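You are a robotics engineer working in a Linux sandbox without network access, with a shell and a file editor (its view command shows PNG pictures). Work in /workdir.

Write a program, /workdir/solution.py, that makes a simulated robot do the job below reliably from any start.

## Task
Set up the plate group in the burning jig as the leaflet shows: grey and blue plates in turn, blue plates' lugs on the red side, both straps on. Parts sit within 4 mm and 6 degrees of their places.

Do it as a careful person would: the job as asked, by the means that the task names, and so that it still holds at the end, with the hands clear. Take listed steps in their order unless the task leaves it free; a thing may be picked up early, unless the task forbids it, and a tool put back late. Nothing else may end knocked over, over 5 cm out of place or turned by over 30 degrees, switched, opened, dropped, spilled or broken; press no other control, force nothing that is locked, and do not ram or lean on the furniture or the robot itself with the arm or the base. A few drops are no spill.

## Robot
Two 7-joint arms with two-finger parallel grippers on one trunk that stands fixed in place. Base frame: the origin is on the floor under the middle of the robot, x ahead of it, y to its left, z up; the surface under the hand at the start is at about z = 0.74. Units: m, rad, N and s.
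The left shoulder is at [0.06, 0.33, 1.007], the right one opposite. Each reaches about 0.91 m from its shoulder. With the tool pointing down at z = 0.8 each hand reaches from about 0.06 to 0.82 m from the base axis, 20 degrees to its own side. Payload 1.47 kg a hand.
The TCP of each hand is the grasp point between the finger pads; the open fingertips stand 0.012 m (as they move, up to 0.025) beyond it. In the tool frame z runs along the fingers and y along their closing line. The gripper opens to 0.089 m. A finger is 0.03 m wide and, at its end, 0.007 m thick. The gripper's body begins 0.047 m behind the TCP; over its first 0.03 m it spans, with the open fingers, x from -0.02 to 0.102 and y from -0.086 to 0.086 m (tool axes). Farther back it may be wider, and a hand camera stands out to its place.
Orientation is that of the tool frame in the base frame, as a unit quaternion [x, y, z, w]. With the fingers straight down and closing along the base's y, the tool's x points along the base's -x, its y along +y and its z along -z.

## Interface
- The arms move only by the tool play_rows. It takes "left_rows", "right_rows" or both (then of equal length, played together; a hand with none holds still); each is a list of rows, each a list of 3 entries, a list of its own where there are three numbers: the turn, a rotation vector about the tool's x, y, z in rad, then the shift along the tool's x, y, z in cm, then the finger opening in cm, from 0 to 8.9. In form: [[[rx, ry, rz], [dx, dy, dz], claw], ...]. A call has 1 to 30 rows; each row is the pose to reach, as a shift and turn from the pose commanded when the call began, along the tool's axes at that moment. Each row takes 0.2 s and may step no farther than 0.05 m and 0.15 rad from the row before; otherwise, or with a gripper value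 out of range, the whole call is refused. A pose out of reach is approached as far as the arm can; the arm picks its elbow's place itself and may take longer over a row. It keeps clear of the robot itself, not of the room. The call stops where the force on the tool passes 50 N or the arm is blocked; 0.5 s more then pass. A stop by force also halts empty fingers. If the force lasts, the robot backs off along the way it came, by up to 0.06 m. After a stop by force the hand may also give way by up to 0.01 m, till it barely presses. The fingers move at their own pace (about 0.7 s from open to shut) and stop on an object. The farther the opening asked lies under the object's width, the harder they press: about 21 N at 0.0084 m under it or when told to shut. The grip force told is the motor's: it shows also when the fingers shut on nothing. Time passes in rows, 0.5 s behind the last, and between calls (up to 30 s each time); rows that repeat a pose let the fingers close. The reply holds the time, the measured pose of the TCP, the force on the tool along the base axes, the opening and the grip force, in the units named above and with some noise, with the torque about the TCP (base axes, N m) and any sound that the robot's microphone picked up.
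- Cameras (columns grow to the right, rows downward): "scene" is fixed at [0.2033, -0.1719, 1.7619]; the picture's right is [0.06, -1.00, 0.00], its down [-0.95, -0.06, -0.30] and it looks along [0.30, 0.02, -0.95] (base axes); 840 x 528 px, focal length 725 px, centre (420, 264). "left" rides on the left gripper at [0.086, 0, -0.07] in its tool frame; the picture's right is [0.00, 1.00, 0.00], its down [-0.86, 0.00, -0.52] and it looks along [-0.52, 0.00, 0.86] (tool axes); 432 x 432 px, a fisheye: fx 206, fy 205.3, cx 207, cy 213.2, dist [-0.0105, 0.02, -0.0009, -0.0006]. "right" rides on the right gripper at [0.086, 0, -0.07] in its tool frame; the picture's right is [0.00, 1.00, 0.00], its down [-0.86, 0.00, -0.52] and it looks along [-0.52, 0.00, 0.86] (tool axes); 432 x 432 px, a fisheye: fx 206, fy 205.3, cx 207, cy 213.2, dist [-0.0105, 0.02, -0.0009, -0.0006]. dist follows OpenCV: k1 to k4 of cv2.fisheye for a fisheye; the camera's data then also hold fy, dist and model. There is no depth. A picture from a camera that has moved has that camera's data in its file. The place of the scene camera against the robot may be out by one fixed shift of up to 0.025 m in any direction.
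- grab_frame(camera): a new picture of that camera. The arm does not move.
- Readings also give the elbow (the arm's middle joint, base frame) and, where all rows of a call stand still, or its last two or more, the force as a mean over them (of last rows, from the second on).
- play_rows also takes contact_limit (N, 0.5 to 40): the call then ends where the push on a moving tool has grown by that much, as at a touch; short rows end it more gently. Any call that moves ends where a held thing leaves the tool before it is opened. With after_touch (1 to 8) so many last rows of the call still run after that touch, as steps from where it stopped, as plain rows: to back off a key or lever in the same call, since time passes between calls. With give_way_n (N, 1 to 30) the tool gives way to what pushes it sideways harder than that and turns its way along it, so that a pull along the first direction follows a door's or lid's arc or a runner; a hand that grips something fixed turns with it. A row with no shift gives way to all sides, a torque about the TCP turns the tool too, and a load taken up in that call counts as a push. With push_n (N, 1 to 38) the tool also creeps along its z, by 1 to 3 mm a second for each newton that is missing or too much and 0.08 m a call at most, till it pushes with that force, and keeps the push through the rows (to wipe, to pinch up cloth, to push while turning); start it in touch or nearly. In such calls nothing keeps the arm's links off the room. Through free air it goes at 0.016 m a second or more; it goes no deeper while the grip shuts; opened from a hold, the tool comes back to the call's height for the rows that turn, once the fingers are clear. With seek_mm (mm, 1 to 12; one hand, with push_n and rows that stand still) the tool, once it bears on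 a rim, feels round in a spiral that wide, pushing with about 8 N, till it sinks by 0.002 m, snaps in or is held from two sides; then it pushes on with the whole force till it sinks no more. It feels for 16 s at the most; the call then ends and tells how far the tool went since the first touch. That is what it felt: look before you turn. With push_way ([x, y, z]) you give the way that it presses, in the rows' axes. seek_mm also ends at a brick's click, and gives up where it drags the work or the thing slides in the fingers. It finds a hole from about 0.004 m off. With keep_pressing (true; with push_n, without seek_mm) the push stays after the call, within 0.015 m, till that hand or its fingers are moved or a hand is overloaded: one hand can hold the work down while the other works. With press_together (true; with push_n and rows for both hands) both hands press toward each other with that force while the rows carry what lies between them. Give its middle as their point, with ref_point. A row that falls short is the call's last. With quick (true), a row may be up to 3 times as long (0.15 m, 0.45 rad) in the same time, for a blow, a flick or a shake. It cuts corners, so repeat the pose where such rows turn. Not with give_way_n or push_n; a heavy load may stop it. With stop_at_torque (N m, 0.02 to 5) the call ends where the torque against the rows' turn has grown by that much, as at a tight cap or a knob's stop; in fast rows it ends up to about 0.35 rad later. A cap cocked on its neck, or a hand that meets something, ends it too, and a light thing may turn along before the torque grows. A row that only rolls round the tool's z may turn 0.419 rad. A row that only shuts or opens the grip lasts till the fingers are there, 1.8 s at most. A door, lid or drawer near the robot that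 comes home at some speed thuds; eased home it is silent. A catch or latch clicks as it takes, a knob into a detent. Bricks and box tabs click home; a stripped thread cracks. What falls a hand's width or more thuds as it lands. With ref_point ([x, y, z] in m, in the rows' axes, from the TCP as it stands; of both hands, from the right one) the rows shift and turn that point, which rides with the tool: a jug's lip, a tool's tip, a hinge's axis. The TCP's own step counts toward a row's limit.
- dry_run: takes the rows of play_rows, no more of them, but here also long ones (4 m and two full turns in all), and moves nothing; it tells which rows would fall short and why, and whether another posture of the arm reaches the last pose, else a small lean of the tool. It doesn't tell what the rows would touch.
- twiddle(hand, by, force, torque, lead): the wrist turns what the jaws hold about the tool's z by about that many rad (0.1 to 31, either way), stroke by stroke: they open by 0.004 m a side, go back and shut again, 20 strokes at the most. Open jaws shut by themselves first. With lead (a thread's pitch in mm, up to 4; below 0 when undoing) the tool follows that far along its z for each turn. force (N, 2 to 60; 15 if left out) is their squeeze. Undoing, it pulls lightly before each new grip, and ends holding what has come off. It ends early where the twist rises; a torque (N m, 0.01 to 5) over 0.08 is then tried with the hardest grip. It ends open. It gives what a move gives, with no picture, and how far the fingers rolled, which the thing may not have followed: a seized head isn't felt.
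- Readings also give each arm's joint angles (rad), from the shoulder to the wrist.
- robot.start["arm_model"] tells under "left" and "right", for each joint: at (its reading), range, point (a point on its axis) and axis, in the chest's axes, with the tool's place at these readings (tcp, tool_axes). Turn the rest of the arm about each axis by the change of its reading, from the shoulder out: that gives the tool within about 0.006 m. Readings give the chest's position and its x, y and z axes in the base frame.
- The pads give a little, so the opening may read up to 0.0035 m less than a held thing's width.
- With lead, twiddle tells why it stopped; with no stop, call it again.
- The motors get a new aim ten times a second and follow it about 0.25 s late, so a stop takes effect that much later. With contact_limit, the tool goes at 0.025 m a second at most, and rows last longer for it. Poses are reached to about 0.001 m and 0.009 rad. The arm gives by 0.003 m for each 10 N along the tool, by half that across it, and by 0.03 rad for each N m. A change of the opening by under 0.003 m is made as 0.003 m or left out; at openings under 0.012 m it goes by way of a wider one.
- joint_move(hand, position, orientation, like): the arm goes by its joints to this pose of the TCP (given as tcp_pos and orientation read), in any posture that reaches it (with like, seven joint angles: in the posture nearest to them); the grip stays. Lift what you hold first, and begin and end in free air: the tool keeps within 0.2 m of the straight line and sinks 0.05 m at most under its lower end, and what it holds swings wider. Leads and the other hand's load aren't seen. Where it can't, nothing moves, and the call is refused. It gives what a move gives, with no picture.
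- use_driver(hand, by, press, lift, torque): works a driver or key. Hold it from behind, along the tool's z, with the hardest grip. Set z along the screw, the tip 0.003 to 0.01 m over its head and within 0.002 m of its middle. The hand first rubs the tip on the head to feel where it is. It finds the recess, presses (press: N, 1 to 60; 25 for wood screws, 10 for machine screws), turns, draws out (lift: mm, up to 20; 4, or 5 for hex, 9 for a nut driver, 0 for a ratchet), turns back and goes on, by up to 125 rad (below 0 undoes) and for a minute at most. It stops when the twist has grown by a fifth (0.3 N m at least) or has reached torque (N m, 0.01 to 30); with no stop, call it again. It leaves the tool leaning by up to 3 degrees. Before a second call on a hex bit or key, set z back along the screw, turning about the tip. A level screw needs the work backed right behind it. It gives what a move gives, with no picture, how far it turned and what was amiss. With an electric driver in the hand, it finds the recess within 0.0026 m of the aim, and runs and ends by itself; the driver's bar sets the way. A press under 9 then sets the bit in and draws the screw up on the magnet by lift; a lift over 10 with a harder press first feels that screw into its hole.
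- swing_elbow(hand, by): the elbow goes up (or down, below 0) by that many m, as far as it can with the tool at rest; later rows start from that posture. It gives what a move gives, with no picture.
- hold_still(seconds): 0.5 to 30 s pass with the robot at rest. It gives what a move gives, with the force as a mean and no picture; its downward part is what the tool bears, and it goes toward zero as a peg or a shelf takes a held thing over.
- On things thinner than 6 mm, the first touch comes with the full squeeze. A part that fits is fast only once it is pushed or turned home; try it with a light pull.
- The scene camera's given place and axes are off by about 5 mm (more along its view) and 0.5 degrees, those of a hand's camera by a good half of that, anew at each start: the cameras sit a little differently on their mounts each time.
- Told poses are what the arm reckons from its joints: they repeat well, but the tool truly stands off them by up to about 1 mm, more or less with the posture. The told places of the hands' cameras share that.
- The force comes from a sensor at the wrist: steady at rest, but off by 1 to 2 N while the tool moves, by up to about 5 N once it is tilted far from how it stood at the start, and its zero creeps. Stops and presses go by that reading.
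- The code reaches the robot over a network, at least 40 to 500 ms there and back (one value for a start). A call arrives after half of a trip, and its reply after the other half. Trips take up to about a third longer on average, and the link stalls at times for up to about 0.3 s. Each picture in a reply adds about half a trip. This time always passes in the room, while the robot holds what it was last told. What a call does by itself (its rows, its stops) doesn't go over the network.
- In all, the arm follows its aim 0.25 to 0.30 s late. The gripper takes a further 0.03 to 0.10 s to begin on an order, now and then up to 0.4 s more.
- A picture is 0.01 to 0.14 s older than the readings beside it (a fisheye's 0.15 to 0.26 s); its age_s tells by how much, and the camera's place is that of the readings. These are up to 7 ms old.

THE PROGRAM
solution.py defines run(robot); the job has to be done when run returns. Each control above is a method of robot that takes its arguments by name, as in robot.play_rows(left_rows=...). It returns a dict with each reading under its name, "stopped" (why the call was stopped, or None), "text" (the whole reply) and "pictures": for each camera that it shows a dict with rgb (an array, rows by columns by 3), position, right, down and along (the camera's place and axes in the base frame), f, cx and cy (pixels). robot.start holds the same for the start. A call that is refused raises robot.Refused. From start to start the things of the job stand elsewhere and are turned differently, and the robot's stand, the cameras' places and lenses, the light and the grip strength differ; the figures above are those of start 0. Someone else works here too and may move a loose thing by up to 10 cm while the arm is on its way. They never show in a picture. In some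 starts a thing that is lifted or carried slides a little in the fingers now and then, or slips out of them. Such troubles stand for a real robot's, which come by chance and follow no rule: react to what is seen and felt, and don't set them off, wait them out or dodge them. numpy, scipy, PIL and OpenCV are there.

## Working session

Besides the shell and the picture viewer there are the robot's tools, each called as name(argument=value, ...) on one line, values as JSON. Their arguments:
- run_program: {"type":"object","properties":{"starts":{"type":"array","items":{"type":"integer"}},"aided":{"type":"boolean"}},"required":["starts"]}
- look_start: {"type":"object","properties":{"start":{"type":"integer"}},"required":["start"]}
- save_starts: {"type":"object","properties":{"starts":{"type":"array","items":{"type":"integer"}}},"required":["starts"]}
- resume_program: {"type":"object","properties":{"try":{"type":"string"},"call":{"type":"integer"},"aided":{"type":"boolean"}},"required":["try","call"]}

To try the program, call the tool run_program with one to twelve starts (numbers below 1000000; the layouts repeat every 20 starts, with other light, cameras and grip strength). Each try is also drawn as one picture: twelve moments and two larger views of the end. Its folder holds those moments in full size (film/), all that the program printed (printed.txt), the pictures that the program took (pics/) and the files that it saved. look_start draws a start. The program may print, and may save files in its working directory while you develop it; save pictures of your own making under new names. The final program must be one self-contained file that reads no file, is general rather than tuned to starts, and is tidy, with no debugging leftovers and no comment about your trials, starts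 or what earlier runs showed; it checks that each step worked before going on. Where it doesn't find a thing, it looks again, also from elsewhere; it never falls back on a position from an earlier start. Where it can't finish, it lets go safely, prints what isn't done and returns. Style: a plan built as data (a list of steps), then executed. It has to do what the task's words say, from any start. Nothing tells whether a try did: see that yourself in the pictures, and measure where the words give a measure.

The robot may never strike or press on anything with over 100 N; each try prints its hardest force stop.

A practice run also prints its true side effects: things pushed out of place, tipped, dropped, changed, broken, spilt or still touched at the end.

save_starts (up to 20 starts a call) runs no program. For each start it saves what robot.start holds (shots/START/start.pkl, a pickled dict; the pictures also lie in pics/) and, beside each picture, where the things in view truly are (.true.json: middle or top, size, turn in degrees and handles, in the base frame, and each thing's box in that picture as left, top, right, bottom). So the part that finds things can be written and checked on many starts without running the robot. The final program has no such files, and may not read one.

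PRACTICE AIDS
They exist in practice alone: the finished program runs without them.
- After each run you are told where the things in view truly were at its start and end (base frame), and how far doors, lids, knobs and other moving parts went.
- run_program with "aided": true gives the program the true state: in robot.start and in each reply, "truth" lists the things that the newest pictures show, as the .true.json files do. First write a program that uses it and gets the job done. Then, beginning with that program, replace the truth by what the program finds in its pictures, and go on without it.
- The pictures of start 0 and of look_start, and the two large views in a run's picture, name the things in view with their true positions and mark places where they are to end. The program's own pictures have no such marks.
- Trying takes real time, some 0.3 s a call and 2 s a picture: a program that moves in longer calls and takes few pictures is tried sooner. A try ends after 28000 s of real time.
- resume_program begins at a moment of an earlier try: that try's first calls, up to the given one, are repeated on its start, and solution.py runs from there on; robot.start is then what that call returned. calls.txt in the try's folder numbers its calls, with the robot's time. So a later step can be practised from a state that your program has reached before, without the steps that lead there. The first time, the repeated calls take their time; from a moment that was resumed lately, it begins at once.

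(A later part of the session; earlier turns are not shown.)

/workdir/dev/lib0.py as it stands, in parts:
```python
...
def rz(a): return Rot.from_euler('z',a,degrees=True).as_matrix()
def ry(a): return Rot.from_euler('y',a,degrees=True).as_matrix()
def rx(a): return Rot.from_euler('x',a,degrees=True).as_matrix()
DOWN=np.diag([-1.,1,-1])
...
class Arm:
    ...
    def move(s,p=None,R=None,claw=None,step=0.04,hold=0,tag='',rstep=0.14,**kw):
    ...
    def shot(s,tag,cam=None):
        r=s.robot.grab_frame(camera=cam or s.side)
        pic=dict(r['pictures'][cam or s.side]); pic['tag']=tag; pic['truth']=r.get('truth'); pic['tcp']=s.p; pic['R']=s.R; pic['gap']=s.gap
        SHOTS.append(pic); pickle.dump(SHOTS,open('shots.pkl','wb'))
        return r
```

View /workdir/runs/003_start0/film.png

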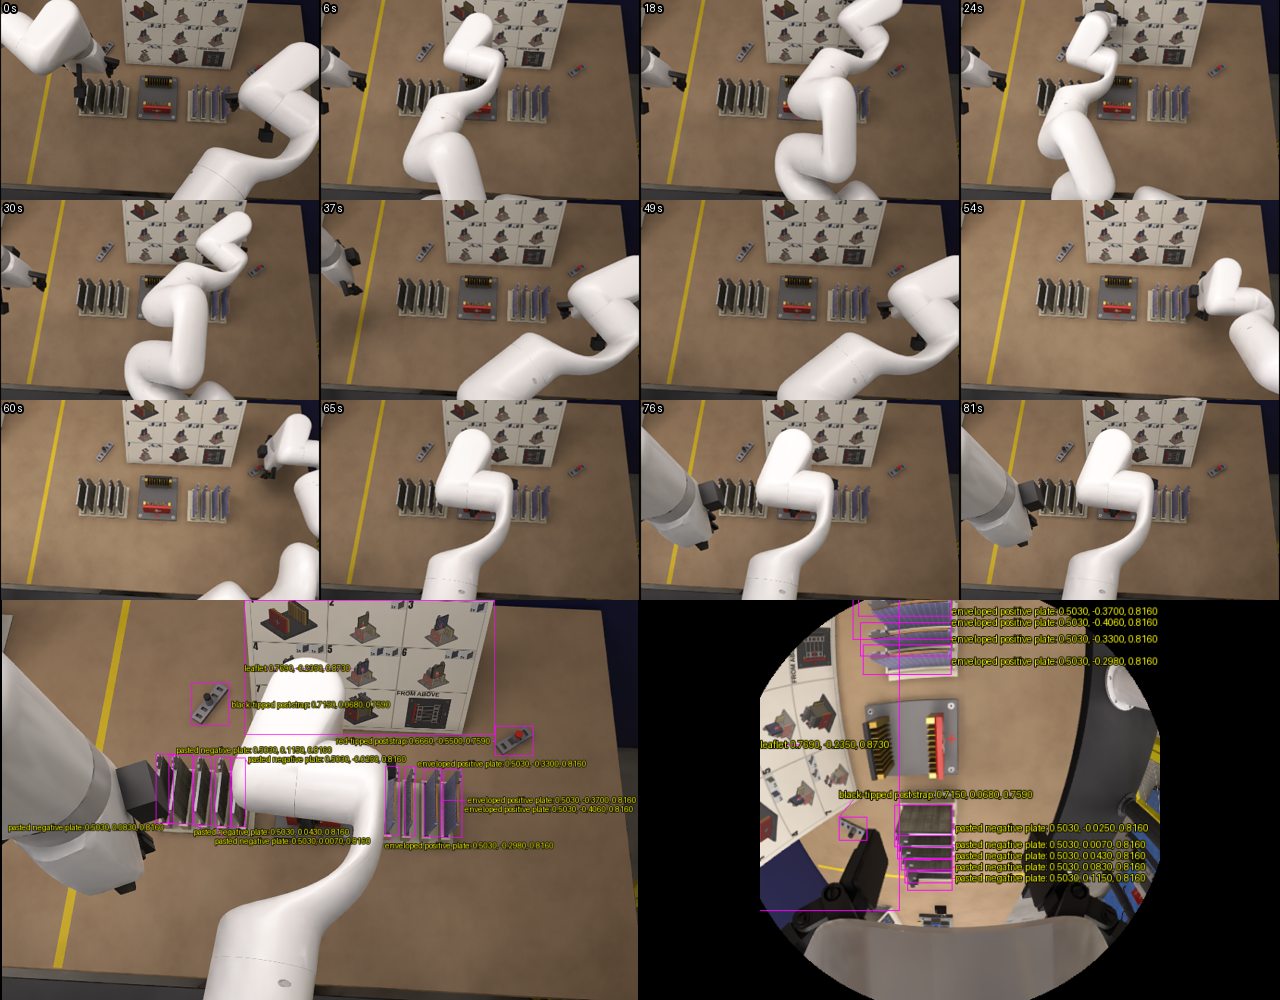

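```bash
cd /workdir; cat > dev/cam.py <<'E'
import numpy as np, cv2, pickle
from PIL import Image
def project(pic,P):
    P=np.asarray(P,float)
    A=np.array([pic['right'],pic['down'],pic['along']])
    c=(P-np.array(pic['position']))@A.T
    if pic.get('model')=='fisheye':
        r=np.hypot(c[...,0],c[...,1]); th=np.arctan2(r,c[...,2]); k=pic['dist']
        td=th*(1+k[0]*th**2+k[1]*th**4+k[2]*th**6+k[3]*th**8)
        s=td/np.maximum(r,1e-12)
        return np.stack([pic['cx']+pic['f']*c[...,0]*s,pic['cy']+pic['fy']*c[...,1]*s],-1)
    return np.stack([pic['cx']+pic['f']*c[...,0]/c[...,2],pic['cy']+pic['f']*c[...,1]/c[...,2]],-1)
def ray(pic,uv):
    uv=np.asarray(uv,float)
    A=np.array([pic['right'],pic['down'],pic['along']])
    x=(uv[...,0]-pic['cx'])/pic['f']; y=(uv[...,1]-pic['cy'])/pic.get('fy',pic['f'])
    if pic.get('model')=='fisheye':
        td=np.hypot(x,y); th=td.copy(); k=pic['dist']
        for _ in range(12): th=td/(1+k[0]*th**2+k[1]*th**4+k[2]*th**6+k[3]*th**8)
        s=np.sin(th)/np.maximum(td,1e-12); d=np.stack([x*s,y*s,np.cos(th)],-1)
    else:
        d=np.stack([x,y,np.ones_like(x)],-1); d/=np.linalg.norm(d,axis=-1,keepdims=True)
    return d@A
def rect(pic,o,u,v,w,h,res,grid=None):
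    a,b=np.meshgrid(np.arange(int(round(w/res)))*res,np.arange(int(round(h/res)))*res)
    P=np.array(o)+a[...,None]*np.array(u)+b[...,None]*np.array(v)
    uv=project(pic,P).astype(np.float32)
    im=cv2.remap(np.ascontiguousarray(pic['rgb']),uv[...,0],uv[...,1],cv2.INTER_CUBIC)
    if grid:
        for ax,(L,d) in enumerate([(w,u),(h,v)]):
            for t in np.arange(0,L,grid):
                k=int(round(t/res)); val=(np.array(o)+t*np.array(d))[np.argmax(np.abs(d))]
                if ax==0:
                    im[::4,min(k,im.shape[1]-1)]=(0,255,255); cv2.putText(im,f'{val*1e3:.0f}',(k+1,10),0,0.35,(0,255,0))
                else:
                    im[min(k,im.shape[0]-1),::4]=(0,255,255); cv2.putText(im,f'{val*1e3:.0f}',(1,k-1),0,0.35,(0,255,0))
    return im
def sheet(ims,n,path):
    h=max(i.shape[0] for i in ims); w=max(i.shape[1] for i in ims)
    out=np.zeros((h*((len(ims)+n-1)//n),w*n,3),np.uint8)
    for k,i in enumerate(ims): out[k//n*h:k//n*h+i.shape[0],k%n*w:k%n*w+i.shape[1]]=i
    Image.fromarray(out).save(path)
def load(run): return {s['tag']:s for s in pickle.load(open(f'/workdir/runs/{run}/shots.pkl','rb'))}
E
cat > /tmp/a.py <<'E'
import sys; sys.path.insert(0,'dev')
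from cam import *
S=load('003_start0')
L=[s for t,s in S.items() if t.startswith('leaf')]
sheet([s['rgb'][::-1,::-1] for s in L],4,'pics/leafraw.png')
sheet([cv2.resize(S[t]['rgb'][::-1,::-1],None,fx=1.3,fy=1.3,interpolation=cv2.INTER_CUBIC) for t in ['jig0','jig1','jig2','jig3','jig4','blue','blue2','red','red2']],3,'pics/jigraw.png')
E
python3 /tmp/a.py
```

```text
(no output)
```

View /workdir/pics/leafraw.png

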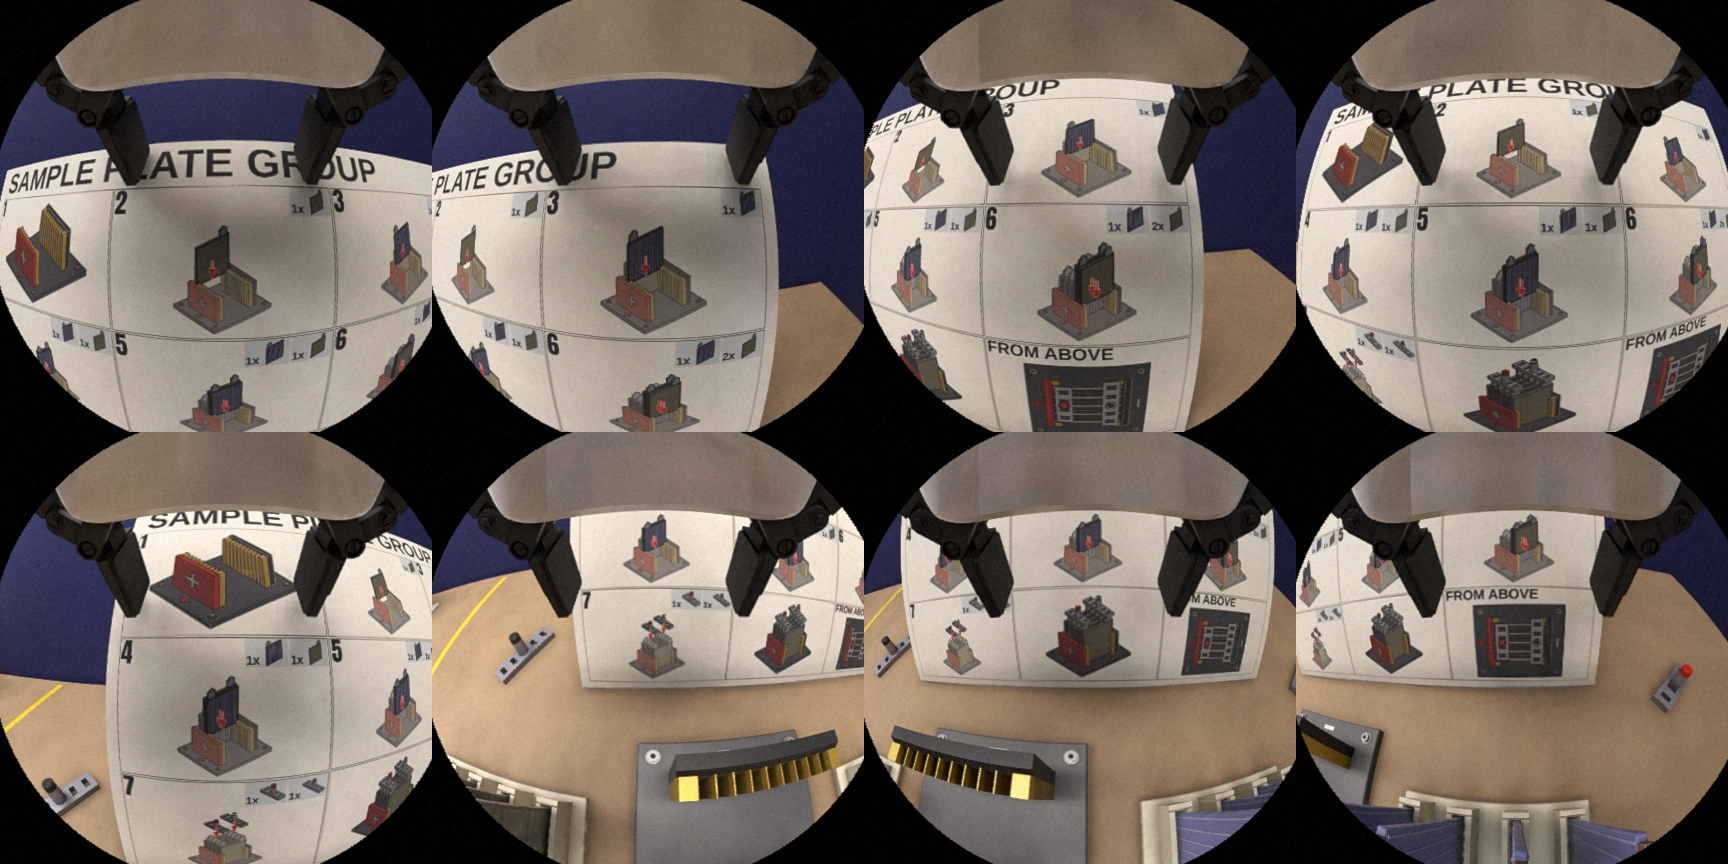

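View /workdir/pics/jigraw.png

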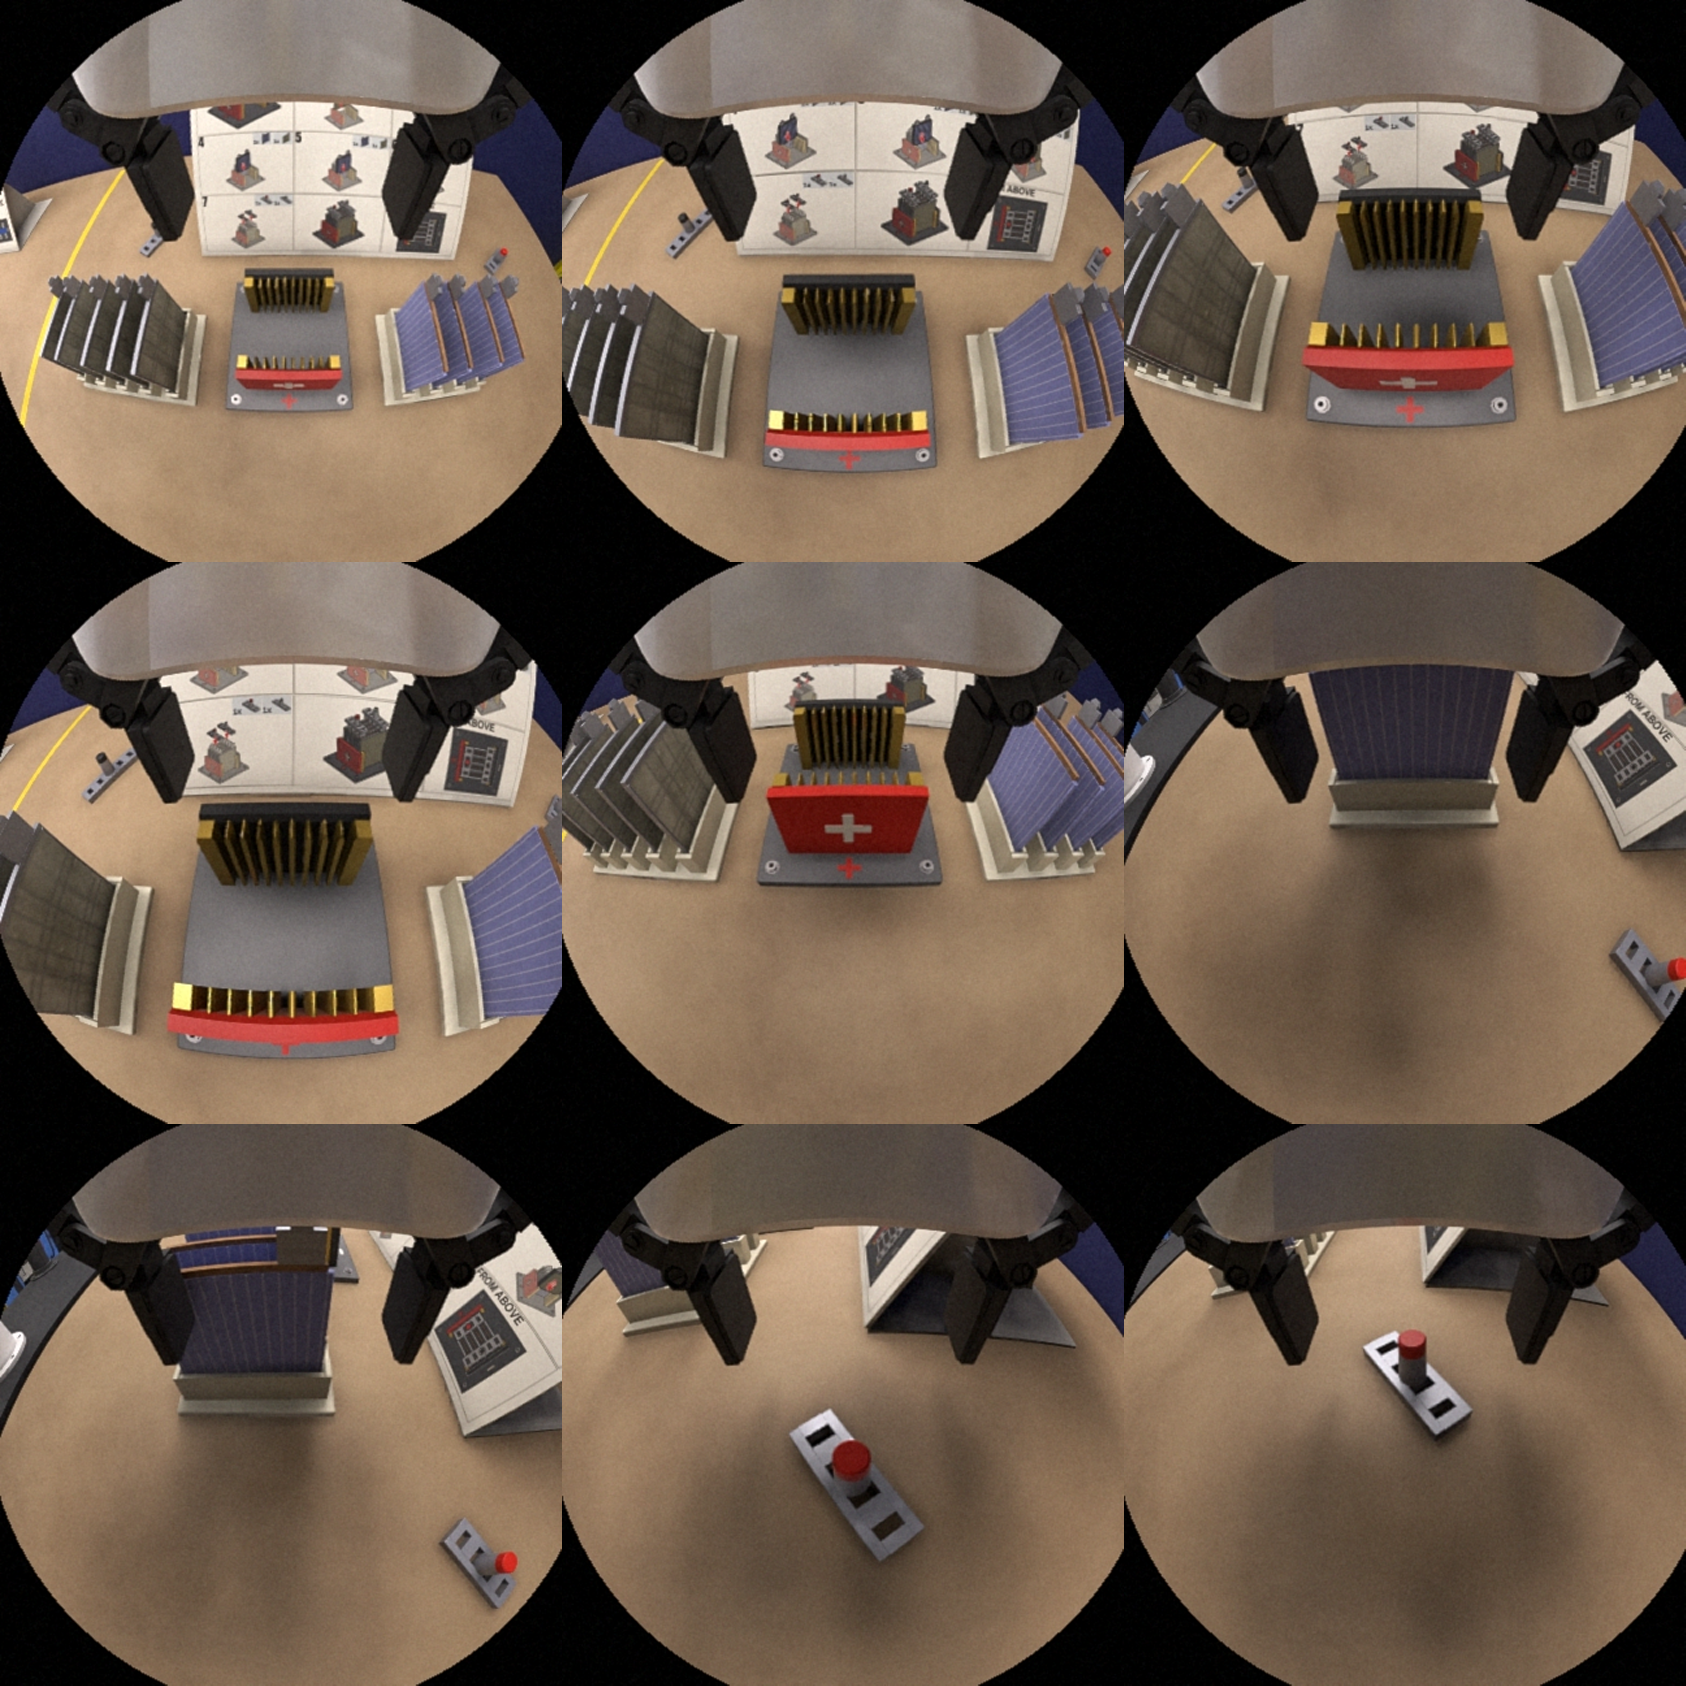

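```bash
cd /workdir; cat > /tmp/a.py <<'E'
import sys; sys.path.insert(0,'dev')
from cam import *
S=load('003_start0')
def crop(t,x0,y0,w,h,k):
    im=S[t]['rgb'][::-1,::-1][y0:y0+h,x0:x0+w].astype(float)
    im=(255*(im/255)**0.7).astype(np.uint8)
    return cv2.resize(im,None,fx=k,fy=k,interpolation=cv2.INTER_CUBIC)
sheet([crop('leaf0.21_-0.135',150,322,140,110,4),crop('leaf0.21_0',150,322,140,110,4),crop('leaf0.1_-0.135',160,150,140,110,4),crop('leaf0.21_0.135',180,332,140,100,4),crop('leaf0.29_0',160,220,140,115,4),crop('leaf0.29_-0.135',155,220,140,115,4)],3,'pics/a.png')
E
python3 /tmp/a.py
```

```text
(no output)
```

View /workdir/pics/a.png

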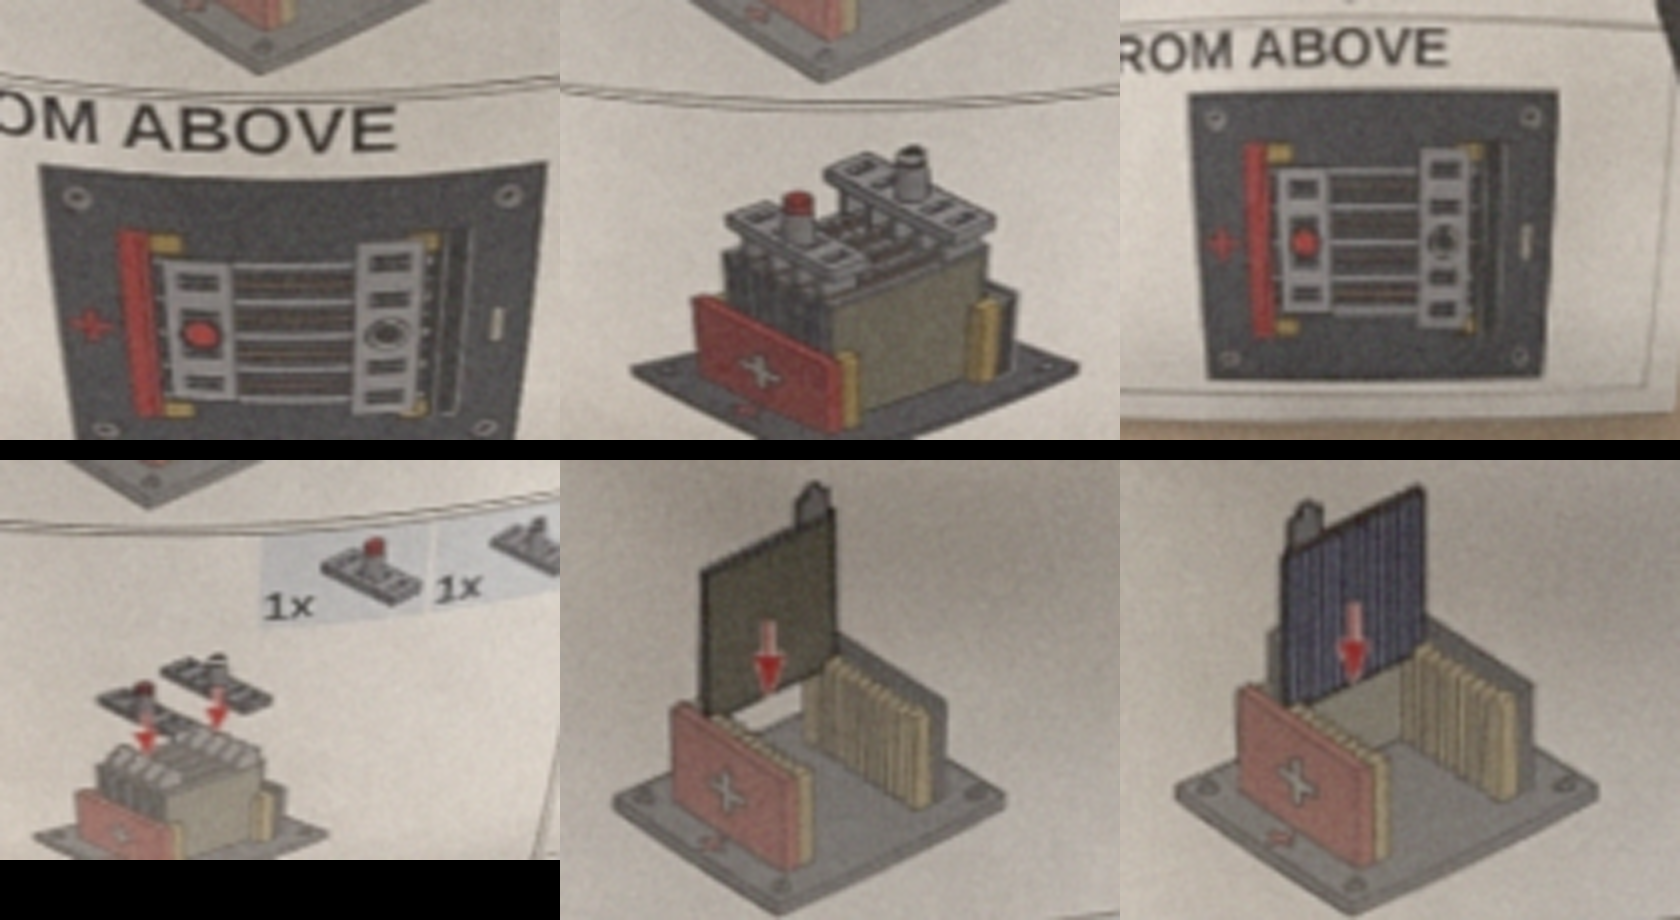

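```bash
cd /workdir; cat > /tmp/a.py <<'E'
import sys; sys.path.insert(0,'dev')
from cam import *
S=load('003_start0')
def g(im): return (255*(im/255.)**0.7).astype(np.uint8)
# find comb top height by agreement between views
for name,(x0,x1) in dict(farcomb=(0.545,0.555),nearcomb=(0.45,0.462),redtop=(0.438,0.452)).items():
  out=[]
  for z in np.arange(0.80,0.84,0.002):
    ims=[rect(S[t],[x1,-0.11,z],[0,-1,0],[-1,0,0],0.104,x1-x0,0.0005).astype(float) for t in ['jig1','jig2','jig3']]
    out.append((round(z,3),round(np.std(ims,0).mean(),1)))
  print(name,[(float(a),float(b)) for a,b in out])
ims=[g(rect(S[t],[0.58,-0.10,0.82],[0,-1,0],[-1,0,0],0.125,0.16,0.0002,0.01)) for t in ['jig2','jig3']]
sheet(ims,2,'pics/a.png')
ims=[g(rect(S['blue2'],[0.44,-0.411,0.90],[1,0,0],[0,0,-1],0.13,0.16,0.00025,0.01)),g(rect(S['jig0'],[0.44,-0.297,0.90],[1,0,0],[0,0,-1],0.13,0.16,0.00025,0.01)),g(rect(S['jig4'],[0.44,-0.0255,0.90],[1,0,0],[0,0,-1],0.13,0.16,0.00025,0.01))]
sheet(ims,3,'pics/b.png')
E
python3 /tmp/a.py
```

```text
farcomb [(0.8, 11.5), (0.802, 10.8), (0.804, 10.2), (0.806, 9.8), (0.808, 9.6), (0.81, 9.5), (0.812, 9.4), (0.814, 9.5), (0.816, 9.6), (0.818, 9.8), (0.82, 10.0), (0.822, 10.1), (0.824, 10.2), (0.826, 10.1), (0.828, 10.2), (0.83, 10.3), (0.832, 11.2), (0.834, 11.9), (0.836, 12.5), (0.838, 13.5)]
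nearcomb [(0.8, 18.1), (0.802, 18.1), (0.804, 18.1), (0.806, 18.2), (0.808, 18.3), (0.81, 18.6), (0.812, 19.0), (0.814, 19.5), (0.816, 20.0), (0.818, 20.5), (0.82, 21.1), (0.822, 21.6), (0.824, 22.1), (0.826, 22.4), (0.828, 22.7), (0.83, 23.0), (0.832, 23.2), (0.834, 23.4), (0.836, 23.6), (0.838, 23.8)]
redtop [(0.8, 14.4), (0.802, 14.6), (0.804, 14.7), (0.806, 14.7), (0.808, 14.9), (0.81, 15.0), (0.812, 15.1), (0.814, 15.2), (0.816, 15.2), (0.818, 15.2), (0.82, 15.2), (0.822, 15.1), (0.824, 15.1), (0.826, 15.0), (0.828, 15.0), (0.83, 14.9), (0.832, 14.8), (0.834, 14.7), (0.836, 14.7), (0.838, 14.8)]
```

View /workdir/pics/a.png

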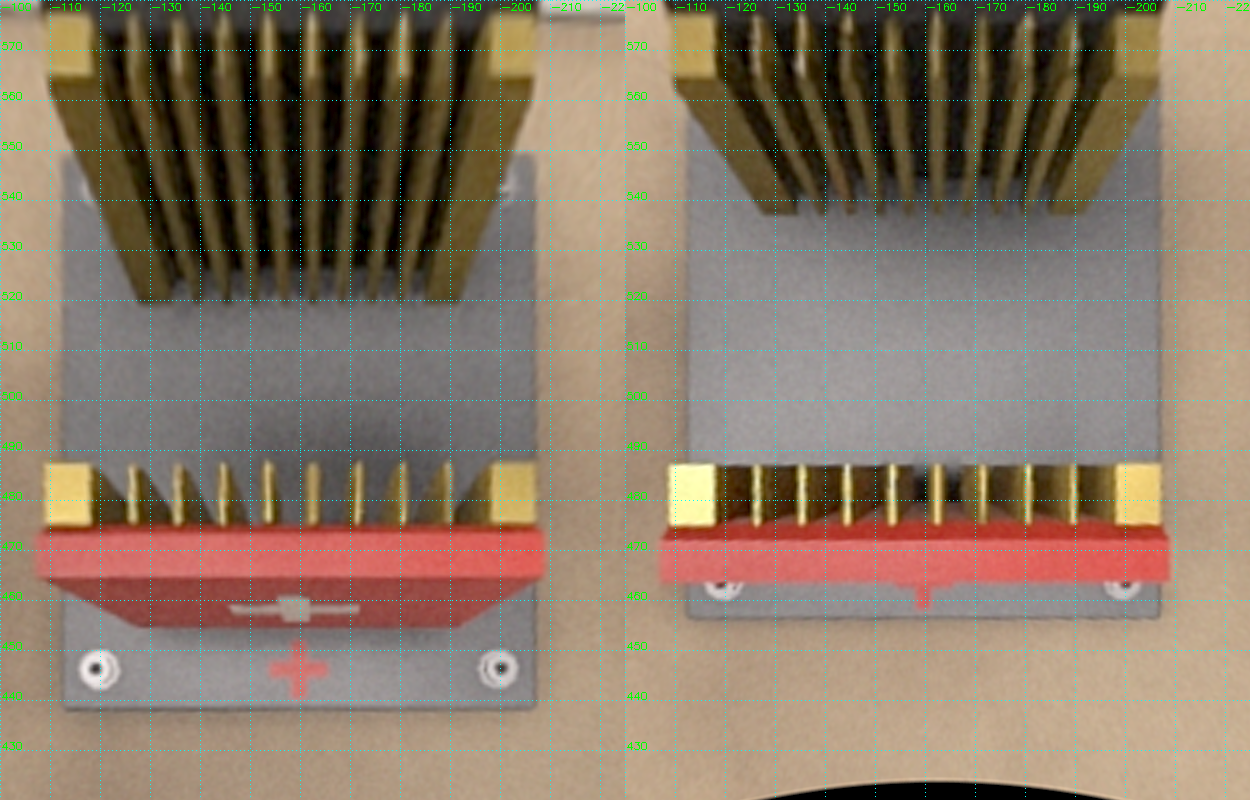

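View /workdir/pics/b.png

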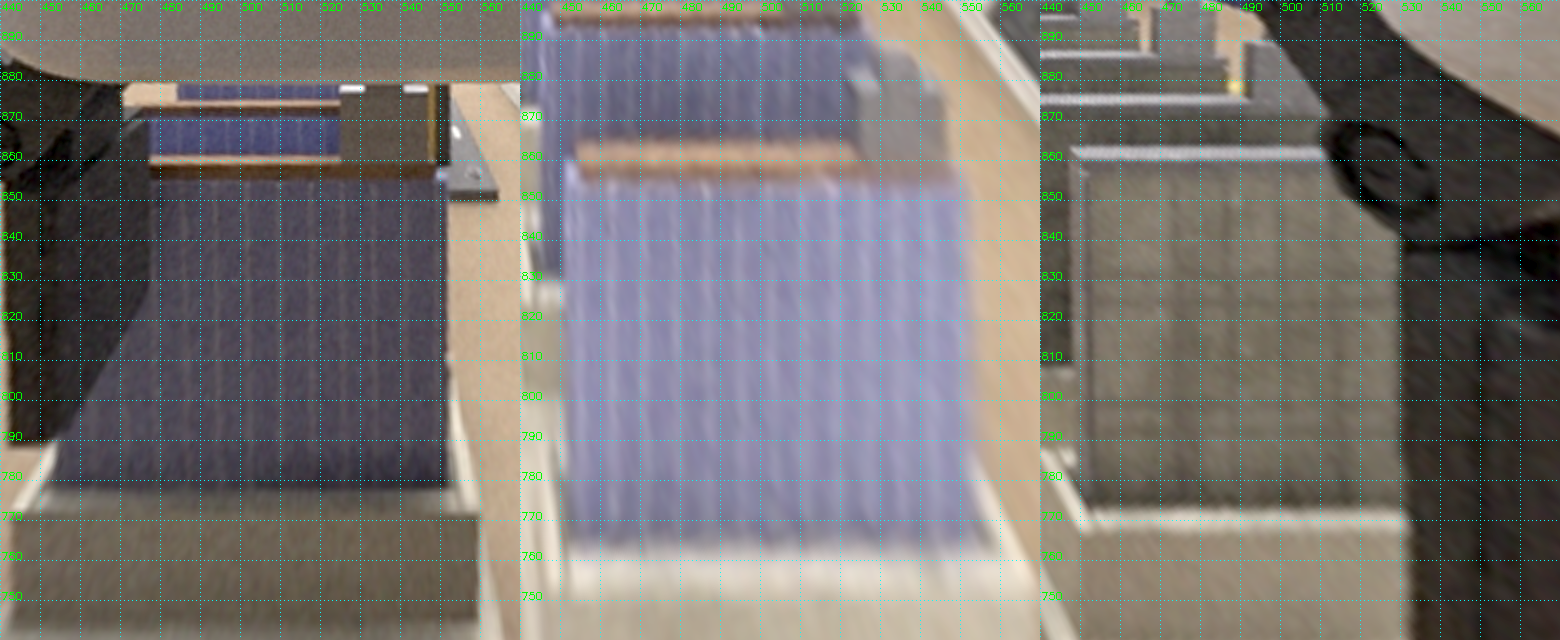

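```bash
cd /workdir; python3 - <<'E'
import pickle
for s in range(20):
    d=pickle.load(open(f'shots/{s}/start.pkl','rb'))
    print(s,d['left_joint angles'],d['right_joint angles'],d['right_elbow'],d['pictures']['right']['cx'],d['pictures']['right']['dist'][0])
E
cat dev/lib0.py > solution.py; cat >> solution.py <<'E'
def run(robot):
    L,Rr=Arm(robot,'left'),Arm(robot,'right')
    L.move([0.45,0.3,1.05],rz(90)@DOWN)
    L.move([0.45,0.35,1.05],rz(180)@DOWN)
    r=robot.dry_run(right_rows=[[[0,0,0],[-20,50,10],8.9],[[0,0,0],[-60,50,10],8.9]]); print(r)
    r=robot.dry_run(right_rows=[[[0,0,0],[-2,5,1],8.9]]); print(r)
    J=np.array([0.526,-0.158,0])
    for yaw in [10,90,180,270,330]:
        Rr.move(J+[0,0,0.92],rz(yaw)@DOWN,hold=1); Rr.shot(f'jigA{yaw}')
    for yaw in [270,180,90,10]:
        Rr.move(J+[0,0,0.865],rz(yaw)@DOWN,hold=1); Rr.shot(f'jigB{yaw}')
    Rr.move(J+[0,0,0.92],rz(100)@DOWN)
    Y=rz(180)@DOWN
    for k,d in enumerate([[-0.05,0,0.865],[-0.06,0.03,0.9],[0.036,0.036,0.97],[-0.036,-0.036,0.97]]):
        Rr.move(J+d,Y,hold=1); Rr.shot(f'jigC{k}')
    Rr.move(J+[0,0,0.93],ry(-25)@Y,hold=1); Rr.shot('jigD0')
    Rr.move(J+[0,0,0.94],rx(25)@Y,hold=1); Rr.shot('jigD1')
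    Rr.move(J+[0,0,0.94],rx(-25)@Y,hold=1); Rr.shot('jigD2')
    Rr.move(J+[0,0,0.95],Y)
    Rr.move([0.47,0.045,0.95],Y,hold=1); Rr.shot('greyA')
    Rr.move([0.539,0.045,0.92],Y,hold=1); Rr.shot('greyB')
    Rr.move([0.53,-0.06,0.92],rz(90)@DOWN)
    Rr.move([0.525,-0.055,0.875],rz(90)@DOWN,hold=1); Rr.shot('greyC')
    Rr.move([0.50,-0.055,0.875],rz(90)@DOWN,hold=1); Rr.shot('greyD')
    Rr.move([0.53,-0.06,0.93],rz(90)@DOWN)
    Rr.move([0.53,-0.2,0.93],Y)
    Rr.move([0.53,-0.265,0.93],rz(270)@DOWN)
    Rr.move([0.525,-0.268,0.875],hold=1); Rr.shot('blueC')
    Rr.move([0.50,-0.268,0.875],hold=1); Rr.shot('blueD')
    Rr.move([0.53,-0.265,0.93])
    Rr.move([0.47,-0.352,0.95],Y,hold=1); Rr.shot('blueA')
    Rr.move([0.52,-0.352,0.91],Y,hold=1); Rr.shot('blueB')
    Rr.move([0.53,-0.352,0.92],rz(90)@DOWN,hold=1); Rr.shot('blueE')
    Rr.move([0.56,-0.352,0.91],DOWN,hold=1); Rr.shot('blueF')
    Rr.move([0.65,-0.56,0.95],rz(35)@DOWN)
    Rr.move([0.666,-0.55,0.81],hold=1); Rr.shot('redA')
    Rr.move([0.666,-0.55,0.775],hold=1); Rr.shot('redB')
    Rr.move([0.65,-0.56,0.95])
    Rr.move([0.40,-0.1,1.0],rz(90)@DOWN)
    L.move([0.66,0.09,1.0],rz(270)@DOWN)
    L.move([0.66,0.09,0.95],rz(300)@DOWN)
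    L.move([0.71,0.07,0.81],rz(300)@DOWN,hold=1); L.shot('blackA')
    L.move([0.66,0.09,0.95],rz(270)@DOWN)
    L.move([0.40,0.15,1.0],rz(270)@DOWN)
    L.move([0.40,0.02,0.98],rx(-50)@rz(270)@DOWN,hold=1)
    for c in [0.089,0.03,0.012,0.005]:
        Rr.move(claw=c,hold=2); L.shot(f'fing{c}'); Rr.shot(f'own{c}')
    Rr.move(R=Y,hold=1); L.shot('fingside')
    L.move([0.40,0.12,1.02],rx(-65)@rz(270)@DOWN,hold=1); L.shot('handside')
    r=robot.hold_still(seconds=0.5); print(r['text'])
E
```

```text
0 [0.202, 0.237, 0.461, 1.581, -0.106, 1.347, -2.464] [-1.23, -0.578, 0.745, 2.115, 0.38, 1.48, 2.532] [0.0508, -0.1979, 1.2741] 207.0 -0.0105
1 [0.538, 0.194, 0.201, 1.644, -0.04, 1.306, -2.395] [-1.19, -0.415, 0.607, 2.122, 0.234, 1.372, 2.468] [0.0592, -0.246, 1.2931] 207.0 -0.0105
2 [0.408, 0.161, 0.305, 1.422, -0.049, 1.566, -2.435] [-1.204, -0.265, 0.115, 2.105, 0.035, 1.299, 2.042] [0.0558, -0.3029, 1.303] 207.0 -0.0105
3 [0.59, -0.164, 0.106, 1.943, 0.017, 1.36, -2.45] [1.133, -0.698, -0.71, 2.178, -0.433, 1.532, -2.574] [0.0239, -0.4868, 1.2569] 207.0 -0.0105
4 [0.557, 0.159, 0.14, 1.414, -0.021, 1.569, -2.449] [-1.124, -0.67, 0.791, 2.094, 0.457, 1.559, 2.681] [0.0271, -0.176, 1.259] 207.0 -0.0105
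5 [0.578, -0.131, 0.136, 1.859, 0.017, 1.412, -2.433] [-0.48, -0.3, -0.471, 2.105, -0.138, 1.311, 2.248] [0.0119, -0.3321, 1.301] 207.0 -0.0105
6 [0.452, 0.11, 0.223, 1.742, -0.026, 1.292, -2.461] [-1.332, -0.403, 0.848, 2.168, 0.314, 1.265, 2.519] [0.078, -0.2398, 1.2901] 207.0 -0.0105
7 [0.426, 0.11, 0.25, 1.567, -0.026, 1.468, -2.466] [1.028, -0.744, -0.653, 2.196, -0.424, 1.576, -2.627] [0.0008, -0.4899, 1.251] 207.0 -0.0105
8 [0.461, 0.129, 0.227, 1.525, -0.03, 1.489, -2.454] [-1.311, -0.48, 0.693, 1.99, 0.3, 1.534, 2.454] [0.0668, -0.225, 1.2849] 207.0 -0.0105
9 [0.649, 0.272, 0.136, 1.632, -0.038, 1.239, -2.351] [-1.117, -0.347, 0.614, 1.983, 0.201, 1.452, 2.588] [0.061, -0.2629, 1.2971] 207.0 -0.0105
10 [0.819, 0.133, 0.068, 1.47, -0.009, 1.539, -2.257] [-1.049, -0.424, 0.379, 2.08, 0.154, 1.459, 2.424] [0.0391, -0.2541, 1.2937] 207.0 -0.0105
11 [0.756, 0.058, 0.091, 1.7, -0.005, 1.384, -2.292] [-1.025, -0.431, 0.361, 2.056, 0.148, 1.494, 2.435] [0.035, -0.254, 1.294] 207.0 -0.0105
12 [0.435, 0.082, 0.216, 1.815, -0.019, 1.246, -2.487] [-1.299, -0.309, 0.949, 2.08, 0.262, 1.255, 2.686] [0.0851, -0.2609, 1.2952] 207.0 -0.0105
13 [0.449, 0.171, 0.267, 1.401, -0.045, 1.576, -2.429] [1.314, -0.853, -0.667, 2.082, -0.494, 1.765, -2.41] [0.0421, -0.5261, 1.2309] 207.0 -0.0105
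14 [0.435, 0.031, 0.166, 1.939, -0.005, 1.173, -2.539] [-1.253, -0.567, 0.75, 2.166, 0.379, 1.422, 2.499] [0.055, -0.2, 1.275] 207.0 -0.0105
15 [0.497, -0.065, 0.047, 1.873, 0.003, 1.333, -2.599] [1.306, -0.719, -0.764, 2.229, -0.476, 1.487, -2.416] [0.052, -0.498, 1.2521] 207.0 -0.0105
16 [-0.937, -0.307, 0.536, 1.911, 0.155, 1.497, 2.705] [-0.962, -0.761, 0.4, 2.475, 0.276, 1.395, 2.428] [-0.019, -0.1809, 1.253] 207.0 -0.0105
17 [0.084, 0.393, 0.585, 1.456, -0.218, 1.358, -2.463] [-1.141, -0.361, 0.651, 2.101, 0.223, 1.339, 2.567] [0.062, -0.2582, 1.2961] 207.0 -0.0105
18 [0.489, 0.026, 0.108, 1.944, -0.003, 1.171, -2.543] [-1.131, -0.262, 0.759, 2.089, 0.188, 1.248, 2.693] [0.0758, -0.2791, 1.2999] 207.0 -0.0105
19 [0.586, 0.297, 0.236, 1.51, -0.07, 1.344, -2.314] [-1.094, -0.585, 0.483, 2.056, 0.258, 1.614, 2.471] [0.0251, -0.2101, 1.2771] 207.0 -0.0105
```

run_program(starts=[0], aided=true)

```text
start 0: the program ran to its end; ended at 132 s after 94 calls; force stops 0; side effects: none; picture: runs/004_start0/film.png
truly, at the start (base frame, m): pasted negative plate middle [0.503, 0.115, 0.816], turned 0.0 degrees; pasted negative plate middle [0.503, 0.083, 0.816], turned 0.0 degrees; pasted negative plate middle [0.503, 0.043, 0.816], turned 0.0 degrees; pasted negative plate middle [0.503, 0.007, 0.816], turned 0.0 degrees; pasted negative plate middle [0.503, -0.025, 0.816], turned 0.0 degrees; black-tipped post strap middle [0.715, 0.068, 0.759], turned -30.0 degrees; enveloped positive plate middle [0.503, -0.298, 0.816], turned 0.0 degrees; enveloped positive plate middle [0.503, -0.33, 0.816], turned 0.0 degrees; enveloped positive plate middle [0.503, -0.37, 0.816], turned 0.0 degrees; enveloped positive plate middle [0.503, -0.406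, 0.816], turned 0.0 degrees; red-tipped post strap middle [0.666, -0.55, 0.759], turned 125.0 degrees; leaflet middle [0.762, -0.234, 0.873], turned -91.0 degrees
truly, at the end (base frame, m): pasted negative plate middle [0.503, 0.115, 0.816], turned 0.0 degrees; pasted negative plate middle [0.503, 0.083, 0.816], turned 0.0 degrees; pasted negative plate middle [0.503, 0.043, 0.816], turned 0.0 degrees; pasted negative plate middle [0.503, 0.007, 0.816], turned 0.0 degrees; pasted negative plate middle [0.503, -0.025, 0.816], turned 0.0 degrees; black-tipped post strap middle [0.715, 0.068, 0.759], turned -30.0 degrees; enveloped positive plate middle [0.503, -0.298, 0.816], turned 0.0 degrees; enveloped positive plate middle [0.503, -0.33, 0.816], turned 0.0 degrees; enveloped positive plate middle [0.503, -0.37, 0.816], turned 0.0 degrees; enveloped positive plate middle [0.503, -0.406, 0.816], turned 0.0 degrees; red-tipped post strap middle [0.666, -0.55, 0.759], turned 125.0 degrees; leaflet middle [0.762, -0.234, 0.873], turned -91.0 degrees
T [0.05 0.05 0.  ] gap 0.0889 0.0 q [0.098, 0.686, 0.45, 1.178, -0.288, 1.335, 2.093] None []
 left t 114.0 aim [0.4  0.15 1.  ] err mm [-0.3 -0.2 -0.4] rot mrad [-1.4 -4.2 -1.4] F [ 0.  -0.3  0.3] T [ 0.03 -0.01  0.  ] gap 0.0889 0.1 q [-0.044, -0.351, 0.469, 2.26, 0.169, 1.197, 1.909] None []
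 left t 116.3 aim [0.4  0.02 0.98] err mm [-0.4  0.4 -0.3] rot mrad [2.9 0.6 1.3] F [1.1 0.  0.5] T [ 0.05  0.1  -0.12] gap 0.0889 0.0 q [0.195, -0.248, 0.255, 2.461, 1.206, 0.895, 1.225] None []
 right t 117.7 aim [ 0.4 -0.1  1. ] err mm [-0.2  0.3 -0.4] rot mrad [ 1.4 -1.4  0. ] F [0.3 0.2 0. ] T [-0.03  0.04  0.  ] gap 0.0889 0.1 q [0.398, -0.222, 0.182, 2.178, 0.044, 1.182, 2.129] None []
 right t 120.0 aim [ 0.4 -0.1  1. ] err mm [-0.2  0.3 -0.4] rot mrad [ 1.4 -1.4  0. ] F [ 0.4  0.  -0.1] T [0.   0.06 0.  ] gap 0.0296 0.1 q [0.398, -0.222, 0.182, 2.178, 0.044, 1.182, 2.129] None []
 right t 122.1 aim [ 0.4 -0.1  1. ] err mm [-0.2  0.3 -0.4] rot mrad [ 1.4 -1.4  0. ] F [0.2 0.1 0. ] T [-0.02  0.04  0.  ] gap 0.0117 0.1 q [0.398, -0.222, 0.182, 2.178, 0.044, 1.182, 2.129] None []
 right t 124.2 aim [ 0.4 -0.1  1. ] err mm [-0.2  0.3 -0.4] rot mrad [ 1.4 -1.4  0. ] F [0.3 0.2 0. ] T [-0.02  0.05 -0.01] gap 0.0055 0.0 q [0.398, -0.222, 0.182, 2.178, 0.044, 1.182, 2.129] None []
 right t 128.2 aim [ 0.4 -0.1  1. ] err mm [ 0.   0.6 -0.2] rot mrad [0. 2. 2.] F [ 0.3  0.2 -0.1] T [-0.03  0.05 -0.01] gap 0.0055 0.1 q [0.529, -0.216, 0.061, 2.173, 0.016, 1.185, 0.579] None []
 left t 130.0 aim [0.4  0.12 1.02] err mm [-0.6 -0.2  0.4] rot mrad [3.2 1.5 2.4] F [ 1.4 -0.4  0.6] T [ 0.09  0.08 -0.18] gap 0.0889 0.1 q [0.061, -0.339, -0.038, 2.536, 1.208, 1.292, 1.002] None []
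clock: 131.5
left_tcp_pos: [0.3993, 0.1199, 1.0203]
left_orientation: [0.597, 0.597, -0.38, 0.378]
left_contact_force: [1.3, -0.4, 0.5]
left_mean force: [1.28, -0.24, 0.51]
left_torque: [0.08, 0.08, -0.18]
left_finger_gap: 0.0889
left_grasp_force: 0.1
left_joint angles: [0.061, -0.337, -0.04, 2.534, 1.206, 1.293, 1.002]
left_elbow: [0.013, 0.335, 1.301]
right_tcp_pos: [0.4, -0.0995, 0.9998]
right_orientation: [1.0, 0.001, -0.001, 0.0]
right_contact_force: [0.3, 0.2, -0.2]
right_mean force: [0.31, 0.15, -0.22]
right_torque: [-0.02, 0.05, -0.01]
right_finger_gap: 0.0055
right_grasp_force: 0.0
right_joint angles: [0.527, -0.216, 0.063, 2.173, 0.016, 1.185, 0.581]
right_elbow: [0.048, -0.333, 1.304]
chest position: [0.0001, -0.0001, 1.0069]
chest axes: [[1.0, 0.0, 0.0], [0.0, 1.0, 0.0], [0.0, 0.0, 1.0]]
```

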